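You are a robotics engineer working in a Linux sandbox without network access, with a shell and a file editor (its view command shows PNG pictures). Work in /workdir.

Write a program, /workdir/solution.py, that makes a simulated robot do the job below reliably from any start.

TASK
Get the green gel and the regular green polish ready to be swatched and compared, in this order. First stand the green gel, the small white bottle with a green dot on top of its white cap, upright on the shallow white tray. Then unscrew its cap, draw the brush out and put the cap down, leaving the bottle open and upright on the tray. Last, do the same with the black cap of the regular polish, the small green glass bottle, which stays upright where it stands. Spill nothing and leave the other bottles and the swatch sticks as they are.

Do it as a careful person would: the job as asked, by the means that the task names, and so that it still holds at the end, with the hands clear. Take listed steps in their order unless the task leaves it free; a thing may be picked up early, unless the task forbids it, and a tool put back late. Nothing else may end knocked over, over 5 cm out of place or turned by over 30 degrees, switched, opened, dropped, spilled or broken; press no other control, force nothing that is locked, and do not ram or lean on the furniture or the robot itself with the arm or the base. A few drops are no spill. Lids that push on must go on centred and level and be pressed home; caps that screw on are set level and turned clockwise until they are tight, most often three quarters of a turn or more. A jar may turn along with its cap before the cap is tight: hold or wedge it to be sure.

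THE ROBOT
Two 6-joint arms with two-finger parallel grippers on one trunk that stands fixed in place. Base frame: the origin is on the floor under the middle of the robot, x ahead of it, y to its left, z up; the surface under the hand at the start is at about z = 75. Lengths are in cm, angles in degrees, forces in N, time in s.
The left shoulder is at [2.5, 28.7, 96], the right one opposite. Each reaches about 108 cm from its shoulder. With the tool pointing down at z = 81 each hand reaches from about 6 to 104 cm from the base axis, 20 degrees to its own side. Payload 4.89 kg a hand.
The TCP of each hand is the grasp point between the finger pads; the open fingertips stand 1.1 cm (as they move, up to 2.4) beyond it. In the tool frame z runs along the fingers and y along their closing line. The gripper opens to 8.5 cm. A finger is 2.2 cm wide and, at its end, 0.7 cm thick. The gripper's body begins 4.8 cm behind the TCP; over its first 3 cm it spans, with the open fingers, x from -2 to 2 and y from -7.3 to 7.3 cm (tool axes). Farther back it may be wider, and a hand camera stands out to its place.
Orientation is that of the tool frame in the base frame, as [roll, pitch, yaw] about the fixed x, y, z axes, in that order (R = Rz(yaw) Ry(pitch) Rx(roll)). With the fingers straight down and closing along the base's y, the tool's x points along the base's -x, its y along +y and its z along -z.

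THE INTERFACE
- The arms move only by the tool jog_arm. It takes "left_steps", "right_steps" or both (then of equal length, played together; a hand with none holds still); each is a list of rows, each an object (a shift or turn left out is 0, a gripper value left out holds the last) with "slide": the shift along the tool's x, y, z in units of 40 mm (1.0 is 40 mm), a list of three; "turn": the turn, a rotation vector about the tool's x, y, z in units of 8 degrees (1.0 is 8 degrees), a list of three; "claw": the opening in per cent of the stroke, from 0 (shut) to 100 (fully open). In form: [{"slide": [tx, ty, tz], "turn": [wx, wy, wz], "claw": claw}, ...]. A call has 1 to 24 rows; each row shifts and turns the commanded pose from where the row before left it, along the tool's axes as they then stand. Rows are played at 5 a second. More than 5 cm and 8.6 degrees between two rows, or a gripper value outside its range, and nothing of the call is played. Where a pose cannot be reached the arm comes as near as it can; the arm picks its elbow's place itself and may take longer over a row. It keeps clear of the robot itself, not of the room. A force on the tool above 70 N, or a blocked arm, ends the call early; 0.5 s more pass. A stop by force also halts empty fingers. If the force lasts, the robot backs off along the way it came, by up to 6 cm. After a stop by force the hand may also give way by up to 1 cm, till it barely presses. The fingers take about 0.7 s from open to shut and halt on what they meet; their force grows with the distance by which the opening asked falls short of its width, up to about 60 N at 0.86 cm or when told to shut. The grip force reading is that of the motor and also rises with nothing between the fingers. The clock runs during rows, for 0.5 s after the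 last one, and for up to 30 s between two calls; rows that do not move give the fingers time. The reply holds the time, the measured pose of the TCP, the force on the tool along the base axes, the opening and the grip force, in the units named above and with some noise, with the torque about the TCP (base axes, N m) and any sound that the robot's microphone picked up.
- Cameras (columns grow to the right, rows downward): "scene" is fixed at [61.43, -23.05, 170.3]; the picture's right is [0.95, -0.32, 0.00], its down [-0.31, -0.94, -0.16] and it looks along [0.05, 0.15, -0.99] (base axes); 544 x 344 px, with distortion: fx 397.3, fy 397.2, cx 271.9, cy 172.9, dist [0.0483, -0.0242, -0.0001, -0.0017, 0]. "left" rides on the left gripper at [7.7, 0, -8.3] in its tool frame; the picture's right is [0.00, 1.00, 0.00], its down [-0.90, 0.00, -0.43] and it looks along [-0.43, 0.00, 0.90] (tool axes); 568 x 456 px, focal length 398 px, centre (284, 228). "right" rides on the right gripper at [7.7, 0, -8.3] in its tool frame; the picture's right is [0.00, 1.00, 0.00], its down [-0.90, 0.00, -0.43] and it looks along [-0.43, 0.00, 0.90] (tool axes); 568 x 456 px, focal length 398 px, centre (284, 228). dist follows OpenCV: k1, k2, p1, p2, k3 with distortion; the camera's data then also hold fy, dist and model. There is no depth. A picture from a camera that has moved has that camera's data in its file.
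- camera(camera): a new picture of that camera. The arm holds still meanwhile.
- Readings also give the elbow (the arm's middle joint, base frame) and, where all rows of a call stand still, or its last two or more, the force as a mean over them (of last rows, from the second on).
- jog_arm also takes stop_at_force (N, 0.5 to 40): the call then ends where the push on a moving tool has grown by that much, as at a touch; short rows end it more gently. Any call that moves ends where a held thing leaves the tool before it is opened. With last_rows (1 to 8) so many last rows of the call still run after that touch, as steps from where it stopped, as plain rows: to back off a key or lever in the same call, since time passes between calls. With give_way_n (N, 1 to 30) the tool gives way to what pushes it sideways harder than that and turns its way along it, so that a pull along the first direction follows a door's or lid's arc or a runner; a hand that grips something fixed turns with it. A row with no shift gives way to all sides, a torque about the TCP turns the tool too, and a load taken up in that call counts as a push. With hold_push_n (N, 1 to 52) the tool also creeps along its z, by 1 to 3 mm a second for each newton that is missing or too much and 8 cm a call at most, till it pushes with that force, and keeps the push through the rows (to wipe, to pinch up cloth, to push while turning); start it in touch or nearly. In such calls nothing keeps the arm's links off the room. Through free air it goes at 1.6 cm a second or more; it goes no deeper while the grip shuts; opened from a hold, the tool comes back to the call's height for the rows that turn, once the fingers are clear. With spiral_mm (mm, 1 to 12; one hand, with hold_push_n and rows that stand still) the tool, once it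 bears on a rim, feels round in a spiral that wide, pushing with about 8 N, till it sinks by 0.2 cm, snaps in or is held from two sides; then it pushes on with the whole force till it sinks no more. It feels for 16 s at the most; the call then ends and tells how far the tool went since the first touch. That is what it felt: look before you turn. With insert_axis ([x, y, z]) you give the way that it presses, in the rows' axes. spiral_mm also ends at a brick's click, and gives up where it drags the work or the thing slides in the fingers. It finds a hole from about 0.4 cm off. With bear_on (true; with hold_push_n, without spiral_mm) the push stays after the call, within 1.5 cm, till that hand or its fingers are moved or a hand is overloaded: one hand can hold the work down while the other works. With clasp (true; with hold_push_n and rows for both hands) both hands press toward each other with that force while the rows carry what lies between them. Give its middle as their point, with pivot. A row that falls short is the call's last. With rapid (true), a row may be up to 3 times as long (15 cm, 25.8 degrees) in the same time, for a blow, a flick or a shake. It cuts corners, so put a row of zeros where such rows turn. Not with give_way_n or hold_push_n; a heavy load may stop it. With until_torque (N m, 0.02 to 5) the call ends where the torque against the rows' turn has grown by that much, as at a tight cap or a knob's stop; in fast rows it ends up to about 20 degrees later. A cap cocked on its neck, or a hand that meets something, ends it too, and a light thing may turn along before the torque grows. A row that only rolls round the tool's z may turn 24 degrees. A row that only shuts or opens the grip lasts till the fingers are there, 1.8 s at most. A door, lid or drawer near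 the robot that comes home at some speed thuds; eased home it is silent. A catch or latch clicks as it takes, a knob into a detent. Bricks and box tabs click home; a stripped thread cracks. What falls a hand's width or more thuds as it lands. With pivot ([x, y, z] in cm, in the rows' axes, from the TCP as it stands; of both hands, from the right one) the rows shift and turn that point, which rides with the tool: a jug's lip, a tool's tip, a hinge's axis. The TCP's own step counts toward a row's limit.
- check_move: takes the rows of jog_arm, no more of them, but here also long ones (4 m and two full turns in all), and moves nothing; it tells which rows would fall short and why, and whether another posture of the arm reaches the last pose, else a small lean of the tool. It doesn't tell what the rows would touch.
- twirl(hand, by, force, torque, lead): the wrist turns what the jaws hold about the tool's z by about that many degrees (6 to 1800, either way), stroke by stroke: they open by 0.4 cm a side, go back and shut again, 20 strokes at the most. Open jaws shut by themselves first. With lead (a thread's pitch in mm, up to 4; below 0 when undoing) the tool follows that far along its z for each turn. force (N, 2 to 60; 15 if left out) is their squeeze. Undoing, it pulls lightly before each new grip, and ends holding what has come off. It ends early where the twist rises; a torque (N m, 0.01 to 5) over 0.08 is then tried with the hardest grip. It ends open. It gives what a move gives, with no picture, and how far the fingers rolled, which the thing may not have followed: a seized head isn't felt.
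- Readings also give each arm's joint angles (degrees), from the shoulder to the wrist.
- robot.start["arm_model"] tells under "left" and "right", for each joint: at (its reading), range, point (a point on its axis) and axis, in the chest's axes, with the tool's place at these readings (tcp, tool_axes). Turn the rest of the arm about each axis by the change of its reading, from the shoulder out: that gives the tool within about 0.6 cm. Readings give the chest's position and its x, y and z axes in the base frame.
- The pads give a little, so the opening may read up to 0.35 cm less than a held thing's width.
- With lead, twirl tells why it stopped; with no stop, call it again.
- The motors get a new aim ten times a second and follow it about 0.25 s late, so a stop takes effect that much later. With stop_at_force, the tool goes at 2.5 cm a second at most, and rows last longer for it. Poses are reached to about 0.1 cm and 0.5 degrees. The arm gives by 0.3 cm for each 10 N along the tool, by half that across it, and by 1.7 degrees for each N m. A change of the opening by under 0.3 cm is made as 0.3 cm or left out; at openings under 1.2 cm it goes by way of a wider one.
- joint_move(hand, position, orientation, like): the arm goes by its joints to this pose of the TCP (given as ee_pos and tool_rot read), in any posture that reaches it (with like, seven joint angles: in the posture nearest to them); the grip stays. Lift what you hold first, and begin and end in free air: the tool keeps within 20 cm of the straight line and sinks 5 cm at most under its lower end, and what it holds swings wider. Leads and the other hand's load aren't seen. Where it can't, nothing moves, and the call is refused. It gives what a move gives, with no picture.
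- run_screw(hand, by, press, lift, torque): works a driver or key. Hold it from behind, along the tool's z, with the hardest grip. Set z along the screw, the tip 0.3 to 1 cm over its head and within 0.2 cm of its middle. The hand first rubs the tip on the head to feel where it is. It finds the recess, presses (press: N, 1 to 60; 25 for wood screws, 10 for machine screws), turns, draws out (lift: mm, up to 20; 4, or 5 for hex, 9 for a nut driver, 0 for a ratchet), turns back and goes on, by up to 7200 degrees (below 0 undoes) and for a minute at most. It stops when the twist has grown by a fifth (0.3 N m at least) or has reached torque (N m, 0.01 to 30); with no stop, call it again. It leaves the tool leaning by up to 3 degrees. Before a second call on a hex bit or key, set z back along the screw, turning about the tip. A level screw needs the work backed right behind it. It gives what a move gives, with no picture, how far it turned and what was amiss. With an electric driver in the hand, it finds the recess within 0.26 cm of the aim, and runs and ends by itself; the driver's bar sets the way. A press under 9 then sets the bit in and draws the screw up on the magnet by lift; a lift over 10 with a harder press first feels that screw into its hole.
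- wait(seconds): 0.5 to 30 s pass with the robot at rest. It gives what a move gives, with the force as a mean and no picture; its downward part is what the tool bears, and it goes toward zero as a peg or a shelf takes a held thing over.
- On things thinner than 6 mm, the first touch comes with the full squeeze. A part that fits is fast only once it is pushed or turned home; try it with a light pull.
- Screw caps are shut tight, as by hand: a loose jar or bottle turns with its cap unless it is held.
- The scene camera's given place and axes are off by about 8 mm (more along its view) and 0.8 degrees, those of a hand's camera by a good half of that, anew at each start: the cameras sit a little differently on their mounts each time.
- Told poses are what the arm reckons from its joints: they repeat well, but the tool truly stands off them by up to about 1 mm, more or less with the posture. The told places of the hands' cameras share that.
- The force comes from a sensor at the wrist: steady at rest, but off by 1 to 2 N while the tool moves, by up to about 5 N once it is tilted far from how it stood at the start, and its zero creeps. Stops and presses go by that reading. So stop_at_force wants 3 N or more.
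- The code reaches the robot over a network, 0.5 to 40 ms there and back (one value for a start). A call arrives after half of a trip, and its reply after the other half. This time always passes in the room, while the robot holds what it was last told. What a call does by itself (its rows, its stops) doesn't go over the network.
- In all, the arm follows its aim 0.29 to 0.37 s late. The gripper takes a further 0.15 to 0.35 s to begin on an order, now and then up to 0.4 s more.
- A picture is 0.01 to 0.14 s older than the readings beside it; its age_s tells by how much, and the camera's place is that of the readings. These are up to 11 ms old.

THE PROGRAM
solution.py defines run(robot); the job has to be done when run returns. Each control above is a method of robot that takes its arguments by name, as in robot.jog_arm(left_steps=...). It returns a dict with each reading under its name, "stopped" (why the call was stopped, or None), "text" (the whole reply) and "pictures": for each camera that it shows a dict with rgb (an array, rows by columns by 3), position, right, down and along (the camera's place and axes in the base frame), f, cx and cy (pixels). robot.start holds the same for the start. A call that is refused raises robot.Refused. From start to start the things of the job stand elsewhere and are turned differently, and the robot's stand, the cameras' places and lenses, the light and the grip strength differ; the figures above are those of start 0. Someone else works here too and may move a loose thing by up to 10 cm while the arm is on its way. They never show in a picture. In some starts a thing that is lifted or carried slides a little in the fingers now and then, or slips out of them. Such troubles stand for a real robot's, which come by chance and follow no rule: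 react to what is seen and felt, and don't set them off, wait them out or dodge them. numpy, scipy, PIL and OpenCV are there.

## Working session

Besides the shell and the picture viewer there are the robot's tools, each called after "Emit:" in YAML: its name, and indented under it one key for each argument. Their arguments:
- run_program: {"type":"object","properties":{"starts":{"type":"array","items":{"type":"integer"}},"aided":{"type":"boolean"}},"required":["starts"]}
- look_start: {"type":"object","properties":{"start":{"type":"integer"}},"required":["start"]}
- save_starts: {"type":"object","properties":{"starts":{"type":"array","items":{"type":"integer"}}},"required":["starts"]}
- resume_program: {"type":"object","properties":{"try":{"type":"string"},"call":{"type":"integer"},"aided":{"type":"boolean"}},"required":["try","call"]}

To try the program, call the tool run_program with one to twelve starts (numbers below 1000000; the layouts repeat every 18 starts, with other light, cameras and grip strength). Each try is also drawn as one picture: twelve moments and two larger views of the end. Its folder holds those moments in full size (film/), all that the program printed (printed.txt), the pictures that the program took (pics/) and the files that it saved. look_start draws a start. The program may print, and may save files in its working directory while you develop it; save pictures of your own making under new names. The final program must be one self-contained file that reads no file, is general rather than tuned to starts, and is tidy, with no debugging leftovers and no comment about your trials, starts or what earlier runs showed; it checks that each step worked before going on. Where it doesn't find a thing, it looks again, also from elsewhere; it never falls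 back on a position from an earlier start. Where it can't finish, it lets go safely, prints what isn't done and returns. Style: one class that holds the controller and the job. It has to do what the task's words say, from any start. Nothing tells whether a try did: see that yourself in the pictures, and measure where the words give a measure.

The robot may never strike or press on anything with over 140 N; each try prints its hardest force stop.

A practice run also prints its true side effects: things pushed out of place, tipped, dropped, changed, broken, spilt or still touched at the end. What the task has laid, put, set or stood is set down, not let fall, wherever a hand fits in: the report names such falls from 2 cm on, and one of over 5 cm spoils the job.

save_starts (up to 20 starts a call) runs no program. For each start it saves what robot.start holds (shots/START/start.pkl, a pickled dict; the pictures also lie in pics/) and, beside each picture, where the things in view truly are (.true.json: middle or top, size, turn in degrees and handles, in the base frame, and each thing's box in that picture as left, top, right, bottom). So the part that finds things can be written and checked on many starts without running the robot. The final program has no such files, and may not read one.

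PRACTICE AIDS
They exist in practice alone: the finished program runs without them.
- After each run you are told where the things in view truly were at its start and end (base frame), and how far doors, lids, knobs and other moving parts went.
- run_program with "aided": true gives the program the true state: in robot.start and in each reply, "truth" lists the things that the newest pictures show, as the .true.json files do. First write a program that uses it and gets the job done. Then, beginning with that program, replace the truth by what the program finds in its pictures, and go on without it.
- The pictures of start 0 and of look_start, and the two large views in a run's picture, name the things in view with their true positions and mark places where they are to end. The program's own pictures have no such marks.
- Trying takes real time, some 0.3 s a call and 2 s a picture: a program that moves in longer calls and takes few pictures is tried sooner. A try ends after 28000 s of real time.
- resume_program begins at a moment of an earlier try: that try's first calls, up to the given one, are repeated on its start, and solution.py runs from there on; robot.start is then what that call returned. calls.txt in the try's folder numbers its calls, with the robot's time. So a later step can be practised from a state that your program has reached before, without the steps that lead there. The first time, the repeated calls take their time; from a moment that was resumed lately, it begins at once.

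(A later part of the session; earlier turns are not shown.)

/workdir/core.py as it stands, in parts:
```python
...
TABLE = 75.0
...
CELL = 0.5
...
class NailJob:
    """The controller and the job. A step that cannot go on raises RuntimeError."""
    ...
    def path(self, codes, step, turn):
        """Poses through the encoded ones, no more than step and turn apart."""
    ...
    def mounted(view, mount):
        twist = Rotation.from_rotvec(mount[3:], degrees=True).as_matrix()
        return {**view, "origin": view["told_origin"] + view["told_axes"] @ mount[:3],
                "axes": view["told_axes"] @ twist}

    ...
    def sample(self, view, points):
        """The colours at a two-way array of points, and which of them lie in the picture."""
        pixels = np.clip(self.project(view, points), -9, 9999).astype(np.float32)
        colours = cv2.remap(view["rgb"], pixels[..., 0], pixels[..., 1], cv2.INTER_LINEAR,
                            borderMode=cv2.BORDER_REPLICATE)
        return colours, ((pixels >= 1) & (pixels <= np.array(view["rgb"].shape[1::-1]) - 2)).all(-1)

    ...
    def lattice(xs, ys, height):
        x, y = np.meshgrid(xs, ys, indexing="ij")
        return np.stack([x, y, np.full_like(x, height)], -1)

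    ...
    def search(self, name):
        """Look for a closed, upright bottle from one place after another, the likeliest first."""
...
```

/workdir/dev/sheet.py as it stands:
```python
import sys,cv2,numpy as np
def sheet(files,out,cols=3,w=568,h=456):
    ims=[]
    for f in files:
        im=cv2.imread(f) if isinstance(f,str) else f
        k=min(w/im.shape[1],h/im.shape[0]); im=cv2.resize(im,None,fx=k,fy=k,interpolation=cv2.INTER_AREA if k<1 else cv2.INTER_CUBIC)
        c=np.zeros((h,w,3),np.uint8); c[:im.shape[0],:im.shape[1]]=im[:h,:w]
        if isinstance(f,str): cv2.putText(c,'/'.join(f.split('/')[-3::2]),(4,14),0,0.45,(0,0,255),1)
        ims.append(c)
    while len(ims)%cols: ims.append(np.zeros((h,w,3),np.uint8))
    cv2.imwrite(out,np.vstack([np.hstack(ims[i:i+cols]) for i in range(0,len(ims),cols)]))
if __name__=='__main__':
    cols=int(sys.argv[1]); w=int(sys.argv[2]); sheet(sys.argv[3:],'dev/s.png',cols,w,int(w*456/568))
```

```bash
cd /workdir
for s in 10 16; do echo == $s; grep -v ' pic ' runs/011_start$s/log.txt | grep -v -E 'pull_force|grip\(' | cut -c1-200 | head -24; done; for s in 11 17 19; do echo == $s; grep -E 'TRUE (white|green gel|brush)|!!|carry_gel|pick_gel|plan_lay' runs/011_start$s/log.txt | cut -c1-170 | head -20; done
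```

```text
== 10
   #1 TRUE green gel bottle ([88.1, -4.6, 77.7], -117.0, 0)
   #1 TRUE white swatch tray ([53.6, 0.9, 75.6], -10.0, 0)
   #1 TRUE green polish bottle ([61.0, 15.0, 77.6], -90.0, 0)
#19 t=20.8 check_tray(({..},{..},{..},{..}),4) -> False [0s]  ([52.89, 1.2],170) 
#19 t=20.8 survey() -> None [43s] {'polish': '[61.0, 15.44, 75.0]'}  
#24 t=28.5 search(gel) -> True [14s] {'polish': '[61.0, 15.44, 75.0]', 'gel': '[89.26, -4.01, 75.05]'}  
#24 t=28.5 plan_pick() -> (right,arr) [0s]   
#40 t=47.0 fit_sightings((([89.26, -4.01, 82.75],(({..},[315.59, 221.42]),({..},[266.92, 230.02]),({..},[287.83, 214.11]))))) -> (arr,[88.14, -4.57, 82.77],1.42) [0s]   
#40 t=47.0 pinpoint(right,gel,8,arr) -> True [25s] {'polish': '[61.0, 15.44, 75.0]', 'gel': '[88.14, -4.57, 75.05]'}  
#44 t=51.3 still_there(right,gel,0.50) -> False [1s] {'polish': '[61.0, 15.44, 75.0]', 'gel': '[88.14, -4.57, 75.05]'}  
#45 t=52.8 pick_gel() -> None [46s]   
#50 t=58.2 search(gel) -> True [11s] {'polish': '[61.0, 15.44, 75.0]', 'gel': '[88.57, -4.58, 75.05]'}  
#50 t=58.2 plan_pick() -> (right,arr) [0s]   
#66 t=76.8 fit_sightings((([89.26, -4.01, 82.75],(({..},[315.59, 221.42]),({..},[266.92, 230.02]),({..},[287.83, 214.11]))),([88.57, -4.58, 82.75],(({..},[301.27, 236.0]),({..},[286.51, 231.56]))))) -
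#66 t=76.8 pinpoint(right,gel,8,arr) -> True [26s] {'polish': '[61.0, 15.44, 75.0]', 'gel': '[88.18, -4.53, 75.05]'}  
#70 t=81.1 still_there(right,gel,0.50) -> False [1s] {'polish': '[61.0, 15.44, 75.0]', 'gel': '[88.18, -4.53, 75.05]'}  
#71 t=82.5 pick_gel() -> None [47s]   
#76 t=88.0 search(gel) -> True [10s] {'polish': '[61.0, 15.44, 75.0]', 'gel': '[88.53, -4.61, 75.05]'}  
#76 t=88.0 plan_pick() -> (right,arr) [0s]   
#92 t=106.7 fit_sightings((([89.26, -4.01, 82.75],(({..},[315.59, 221.42]),({..},[266.92, 230.02]),({..},[287.83, 214.11]))),([88.57, -4.58, 82.75],(({..},[301.27, 236.0]),({..},[286.51, 231.56]))),([
#92 t=106.7 pinpoint(right,gel,8,arr) -> True [23s] {'polish': '[61.0, 15.44, 75.0]', 'gel': '[88.16, -4.54, 75.05]'}  
#96 t=110.8 still_there(right,gel,0.50) -> False [0s] {'polish': '[61.0, 15.44, 75.0]', 'gel': '[88.16, -4.54, 75.05]'}  
#97 t=112.3 pick_gel() -> None [42s]   
#102 t=117.7 search(gel) -> True [8s] {'polish': '[61.0, 15.44, 75.0]', 'gel': '[88.6, -4.59, 75.05]'}  
== 16
   #1 TRUE green gel bottle ([93.1, -4.6, 77.7], -117.0, 0)
   #1 TRUE white swatch tray ([59.8, -17.6, 75.6], -57.0, 0)
   #1 TRUE green polish bottle ([66.0, 15.0, 77.6], -90.0, 0)
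#19 t=22.0 check_tray(({..},{..},{..},{..}),4) -> True [0s]  ([59.07, -17.93],123) 
#19 t=22.0 survey() -> None [46s] {'polish': '[65.45, 14.89, 75.0]'}  
#24 t=30.4 search(gel) -> True [15s] {'polish': '[65.45, 14.89, 75.0]', 'gel': '[93.06, -4.47, 75.05]'}  
#24 t=30.4 plan_pick() -> (right,arr) [0s]   
#40 t=50.4 fit_sightings((([93.06, -4.47, 82.75],(({..},[280.55, 215.73]),({..},[284.05, 219.31]),({..},[278.71, 217.57]))))) -> (arr,[93.19, -4.65, 82.74],2.44) [0s]   
#40 t=50.4 pinpoint(right,gel,8,arr) -> True [27s] {'polish': '[65.45, 14.89, 75.0]', 'gel': '[93.19, -4.65, 75.05]'}  
#44 t=55.0 still_there(right,gel,0.50) -> True [1s] {'polish': '[65.45, 14.89, 75.0]', 'gel': '[93.19, -4.65, 75.05]'}  
#47 t=60.6 pick_gel() -> right [62s]   
   #48 TRUE green gel bottle ([93.1, -4.7, 80.3], -117.0, 1)
   #50 TRUE green gel bottle ([79.1, -4.5, 80.4], -117.0, 1)
   #52 TRUE green gel bottle ([59.0, -17.9, 80.5], -117.0, 1)
   #56 !! jog_arm t=77.8 stopped in row 20 (right hand): the force on the tool changed by as much as was asked; the commanded pose now lies on the row's line, as far along as the tool got ["stopped in
   #56 TRUE green gel bottle ([59.0, -17.9, 78.0], -117.0, 1)
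#59 t=82.5 carry_gel(right) -> True [67s]   
#64 t=89.0 search(gel) -> True [11s] {'polish': '[65.45, 14.89, 75.0]', 'gel': '[59.22, -17.93, 75.3]'}  
#64 t=89.0 plan_opening(gel) -> (right,80,0) [0s]   
#76 t=106.1 fit_sightings((([93.06, -4.47, 82.75],(({..},[280.55, 215.73]),({..},[284.05, 219.31]),({..},[278.71, 217.57]))),([59.22, -17.93, 83.0],(({..},[289.74, 217.75]),({..},[288.35, 211.42]),({.
#76 t=106.1 pinpoint(right,gel,8,arr) -> True [22s] {'polish': '[65.45, 14.89, 75.0]', 'gel': '[59.05, -17.89, 75.3]'}  
#78 t=109.9 still_there(right,gel,0.70) -> True [1s] {'polish': '[65.45, 14.89, 75.0]', 'gel': '[59.05, -17.89, 75.3]'}  
#80 t=111.6 still_there(right,gel,0.60) -> False [0s] {'polish': '[65.45, 14.89, 75.0]', 'gel': '[59.23, -16.94, 75.3]'}  
#82 t=114.5 take_hold(gel) -> None [41s]   
== 11
   #1 TRUE green gel bottle ([88.1, -9.6, 77.7], -117.0, 0)
   #1 TRUE white swatch tray ([52.5, -5.0, 75.6], 25.0, 0)
#47 t=58.4 pick_gel() -> right [58s]   
   #48 TRUE green gel bottle ([88.1, -9.5, 80.4], -117.0, 1)
   #50 TRUE green gel bottle ([74.0, -9.5, 80.3], -117.0, 1)
   #52 TRUE green gel bottle ([53.2, -4.4, 80.5], -117.0, 1)
   #56 !! jog_arm t=74.5 stopped in row 19 (right hand): the force on the tool changed by as much as was asked; the commanded pose now lies on the row's line, as far alon
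   #56 TRUE green gel bottle ([53.2, -4.3, 78.1], -117.0, 1)
   #57 TRUE green gel bottle ([53.3, -4.4, 78.0], -117.0, 0)
#59 t=79.0 carry_gel(right) -> True [63s]   
   #100 TRUE green gel bottle ([53.5, -4.5, 78.0], -119.0, 0)
   #108 TRUE green gel bottle ([53.4, -4.3, 78.0], -119.0, 0)
   #113 TRUE green gel bottle ([53.4, -4.4, 78.2], -119.0, 0)
   #114 TRUE green gel bottle ([53.4, -4.3, 78.0], -119.0, 0)
   #119 TRUE green gel bottle ([53.4, -4.4, 78.2], -119.0, 0)
   #120 TRUE green gel bottle ([53.4, -4.3, 78.0], -119.0, 0)
   #125 TRUE green gel bottle ([53.4, -4.4, 78.2], -119.0, 0)
   #126 TRUE green gel bottle ([53.4, -4.3, 78.0], -119.0, 0)
#136 t=199.3 plan_laying(left,gel) -> ([60.0, 34.0, 75.0],([59.09, 37.38, 77.82],arr),([53.54, -4.42, 90.29, 0.2, 0.1, -89.9],[53.54, -4.42, 90.29, 0.2, 0.1, -89.9],[59.0
   #137 !! jog_arm t=204.5 stopped in row 22 (left hand): the held thing left the tool; the commanded pose is now the measured one ['heard: thud', 'stopped in row 22 (lef
== 17
   #1 TRUE green gel bottle ([98.1, -9.6, 77.7], -117.0, 0)
   #1 TRUE white swatch tray ([69.4, -28.5, 75.6], -79.0, 0)
#47 t=59.7 pick_gel() -> right [58s]   
   #48 TRUE green gel bottle ([98.2, -9.6, 80.4], -117.0, 0)
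   #50 TRUE green gel bottle ([84.3, -9.2, 77.9], -120.0, 4)
   #52 TRUE green gel bottle ([69.9, -27.8, 78.1], -120.0, 4)
   #52 TRUE white swatch tray ([62.0, -32.1, 75.6], -64.0, 0)
   #56 !! jog_arm t=73.5 stopped in row 5 (right hand): the force on the tool changed by as much as was asked; the commanded pose now lies on the row's line, as far along
   #56 TRUE green gel bottle ([69.9, -27.9, 77.7], -120.0, 4)
   #57 TRUE green gel bottle ([70.0, -27.7, 77.6], -120.0, 0)
#59 t=78.1 carry_gel(right) -> True [53s]   
== 19
   #1 TRUE green gel bottle ([98.1, -4.6, 77.7], -117.0, 0)
   #1 TRUE white swatch tray ([67.5, -1.2, 75.6], 46.0, 0)
#47 t=60.9 pick_gel() -> right [61s]   
   #48 TRUE green gel bottle ([97.9, -4.3, 77.9], -122.0, 2)
   #50 TRUE green gel bottle ([83.9, -4.4, 78.0], -122.0, 2)
   #52 TRUE green gel bottle ([67.5, -1.0, 78.1], -122.0, 2)
   #52 TRUE white swatch tray ([59.1, 2.8, 75.6], 61.0, 0)
   #56 !! jog_arm t=73.9 stopped in row 5 (right hand): the force on the tool changed by as much as was asked; the commanded pose now lies on the row's line, as far along
   #56 TRUE green gel bottle ([67.6, -1.0, 77.7], -122.0, 2)
   #57 TRUE green gel bottle ([67.5, -0.9, 77.6], -122.0, 0)
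#59 t=78.6 carry_gel(right) -> True [50s]   
   #82 TRUE green gel bottle ([67.5, -1.1, 77.6], -125.0, 0)
#136 t=203.2 plan_laying(left,gel) -> ([64.0, 36.0, 75.0],([64.91, 39.38, 77.82],arr),([67.5, -1.17, 90.28, -0.1, -0.3, -90.1],[67.5, -1.17, 90.28, -0.1, -0.3, -90.1],[64
   #137 TRUE brush cap ([63.7, 35.4, 83.3], -10.0, 69)
   #138 TRUE brush cap ([63.7, 35.4, 79.5], -10.0, 69)
   #141 TRUE brush cap ([63.8, 35.4, 76.4], -10.0, 70)
   #142 TRUE brush cap ([63.6, 34.5, 75.9], -13.0, 91)
#234 t=368.0 plan_laying(right,polish) -> ([64.0, -22.0, 75.0],([64.0, -25.5, 77.82],arr),([71.11, 15.13, 90.11, -0.02, 0.1, 99.8],[71.11, 15.13, 90.11, -0.02, 0.1, 99.8]
   #235 TRUE brush cap ([64.1, -22.0, 83.2], 158.0, 70)
   #236 TRUE brush cap ([64.1, -22.0, 79.6], 158.0, 70)
```

```bash
cd /workdir && ls runs/011_start10/pics | grep png | head -20 | tr '\n' ' '; echo; ls runs/011_start16/pics | grep png | head -30 | tr '\n' ' '; echo;  ls runs/011_start19/pics | grep png | tr '\n' ' '; python3 - <<'E'
import pickle
s=pickle.load(open('/workdir/shots/0/start.pkl','rb'))
print(s['arm_model']['left']['range'], s['arm_model']['left']['at'])
E
```

```text
000_left.png 000_right.png 000_scene.png 009_left.png 012_left.png 014_left.png 016_right.png 019_right.png 021_right.png 022_scene.png 028_right.png 033_right.png 036_right.png 039_right.png 043_right.png 046_right.png 051_right.png 058_right.png 064_right.png 066_right.png 
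000_left.png 000_right.png 000_scene.png 009_left.png 012_left.png 014_left.png 016_right.png 019_right.png 021_right.png 022_scene.png 028_right.png 034_right.png 036_right.png 040_right.png 044_right.png 048_right.png 052_right.png 065_left.png 066_right.png 078_right.png 085_right.png 089_right.png 092_right.png 095_right.png 097_right.png 105_right.png 113_right.png 116_right.png 120_right.png 122_right.png 
000_left.png 000_right.png 000_scene.png 010_left.png 012_left.png 014_left.png 017_right.png 019_right.png 021_right.png 022_scene.png 028_right.png 034_right.png 036_right.png 040_right.png 044_right.png 047_right.png 052_right.png 065_left.png 066_right.png 077_right.png 085_right.png 088_right.png 092_right.png 094_right.png 097_right.png 107_left.png 110_left.png 114_left.png 162_right.png 168_left.png 176_left.png 184_right.png 193_left.png 196_left.png 199_left.png 201_left.png 204_left.png 213_right.png 216_right.png 219_right.png 271_left.png 276_right.png 284_right.png 291_left.png [[-170.0, 170.0], [-95.0, 112.0], [0.0, 0.0], [2.0, 164.0], [-66.0, 273.0], [-170.0, 170.0], [-175.0, 175.0]] [14.8, 7.63, 0.0, 99.85, 107.43, 89.96, 14.75]
```

```bash
cd /workdir && python3 dev/sheet.py 3 440 runs/011_start10/pics/051_right.png runs/011_start16/pics/097_right.png runs/011_start19/pics/066_right.png runs/011_start16/pics/066_right.png runs/011_start19/pics/168_left.png runs/011_start19/pics/162_right.png runs/011_start19/pics/034_right.png runs/011_start19/pics/176_left.png runs/011_start19/pics/184_right.png
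```

```text
(no output)
```

View /workdir/dev/s.png

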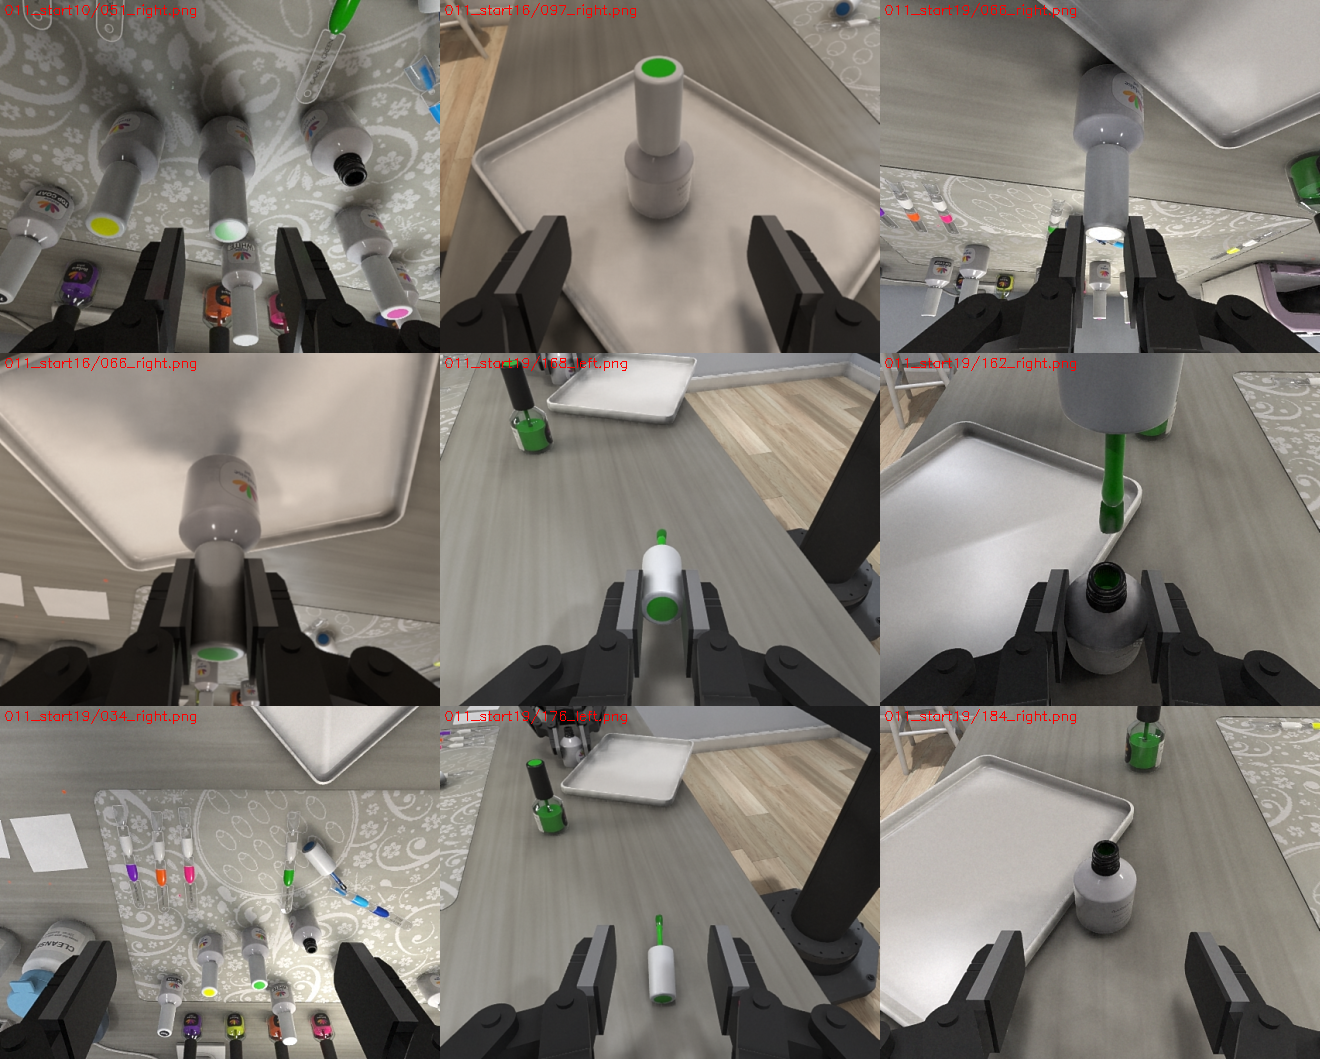

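```bash
cd /workdir
cp core.py dev/core_v1.py
cat > dev/off.py <<'E'
import sys,glob,pickle,json,re; sys.path.insert(0,'/workdir/dev'); sys.path.insert(0,'/workdir')
import numpy as np,cv2,core
from sheet import sheet
def job(run):
    j=core.NailJob.__new__(core.NailJob); j.__dict__.update(pickle.load(open(f'/workdir/runs/{run}/job.pkl','rb'))); return j
def view(j,f):
    p=json.load(open(f[:-4]+'.json')); cam=f[:-4].split('_')[-1]
    v={"camera":cam,"rgb":cv2.imread(f)[...,::-1].astype(np.float32),"told_origin":np.array(p["position"],float),"told_axes":np.column_stack([p["right"],p["down"],p["along"]]),
       "focal":np.array([p["f"],p.get("fy",p["f"])]),"centre":np.array([p["cx"],p["cy"]])-0.5,"dist":np.array(p.get("dist",np.zeros(5)),float)}
    return j.mounted(v,j.mount[cam])
def pics(run): return sorted(glob.glob(f'/workdir/runs/{run}/pics/*.png'))[3:]
def true0(run):
    T={}
    for l in open(f'/workdir/runs/{run}/log.txt'):
        m=re.search(r'#1 TRUE (.*?) \((\[.*?\]), (.*?),',l)
        if m: T[m[1]]=(np.array(eval(m[2])),float(m[3]))
    return T
RUNS=sorted(r.split('/')[-1] for r in glob.glob('/workdir/runs/01[01]_*'))
E
cat > dev/t4.py <<'E'
from off import *
from scipy import ndimage
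from core import *
def heights(self, views, middle):
    fine=0.1
    xs,ys=np.arange(-30,12,fine)+middle[0],np.arange(-32,32,fine)+middle[1]
    plane=self.lattice(xs,ys,TABLE)
    (a,sa),(b,sb)=[self.sample(v,plane) for v in views]
    m=cv2.StereoSGBM_create(-8,48,7,P1=8*3*49,P2=48*3*49,disp12MaxDiff=1,uniquenessRatio=8,speckleWindowSize=150,speckleRange=1,mode=cv2.STEREO_SGBM_MODE_HH)
    d=m.compute(a.astype(np.uint8),b.astype(np.uint8))/16
    ok=(d>-8)&sa&sb
    base=views[1]['origin'][1]-views[0]['origin'][1]
    share=d*fine/(base+d*fine)
    pts=plane+(views[0]['origin']-plane)*share[...,None]
    return a,b,pts,ok
ims=[]
for run in ['011_start19','011_start16','011_start10','010_start2']:
    j=job(run); fs=pics(run); vs=[view(j,f) for f in fs[8:10]]
    g=true0(run)['green gel bottle'][0]
    print([np.round(v['origin'],1) for v in vs])
    a,b,pts,ok=heights(j,vs,g)
    h=cv2.applyColorMap(np.clip((pts[...,2]-74.5)*50,0,255).astype(np.uint8),cv2.COLORMAP_JET); h[~ok]=0
    ims+=[a[...,::-1].astype(np.uint8),h]
sheet(ims,'/workdir/dev/s.png',4,400,263)
E
cd dev && python3 t4.py
```

```text
[array([ 71.1,  -8.4, 104. ]), array([ 71.1,  -0.6, 104. ])]
[array([ 71.6,  -8.6, 104.2]), array([ 71.7,  -0.7, 104.4])]
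[array([ 70. ,  -8.4, 103.8]), array([ 69.9,  -0.3, 103.9])]
[array([ 69. , -18.7, 104.2]), array([ 69. , -10.7, 104.2])]
```

View /workdir/dev/s.png

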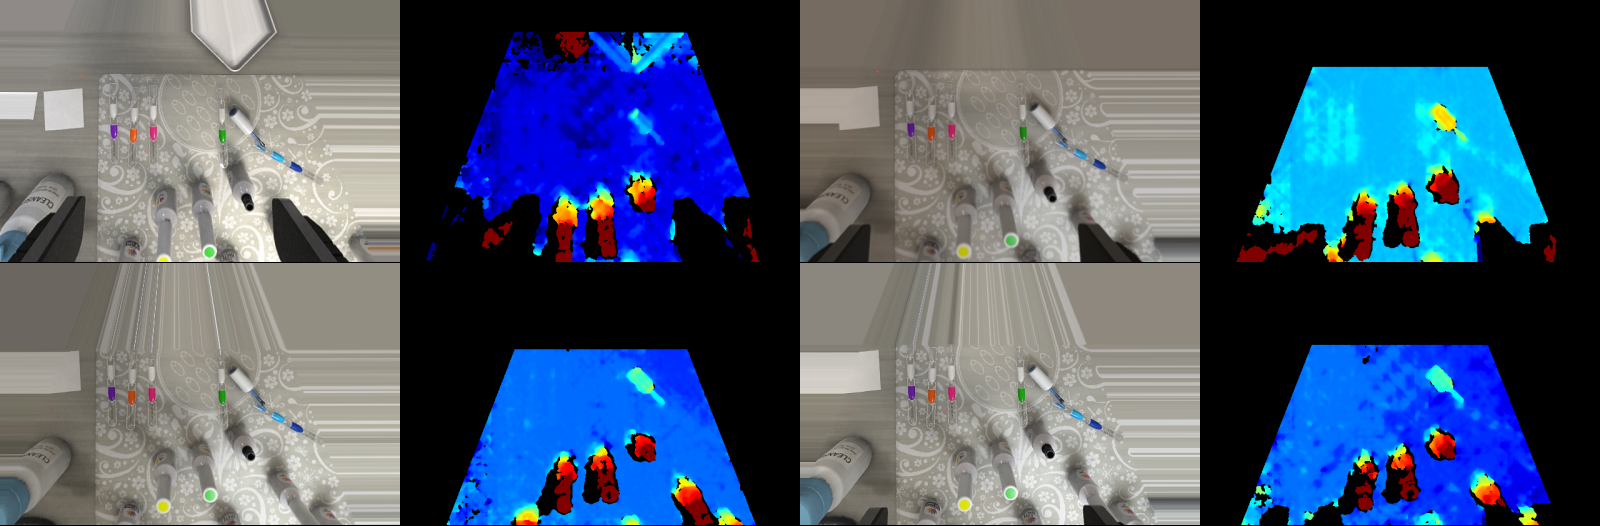

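```bash
cd /workdir/dev && cat > t5.py <<'E'
from off import *
from core import *
ims=[]
for run in RUNS:
    j=job(run)
    im=np.zeros(j.bare_room.shape+(3,),np.uint8); im[j.bare_room>0]=(0,160,0); im[j.clutter_room==0]=(0,0,160)
    g=true0(run)['green polish bottle'][0]
    for x in (g[0]-17,g[0]+9): im[int((x-30)/CELL),::2]=255
    cv2.putText(im,run[9:],(2,12),0,0.5,(255,255,255)); ims.append(im[:150])
sheet(ims,'/workdir/dev/s.png',4,324,152)
E
python3 t5.py
```

```text
(no output)
```

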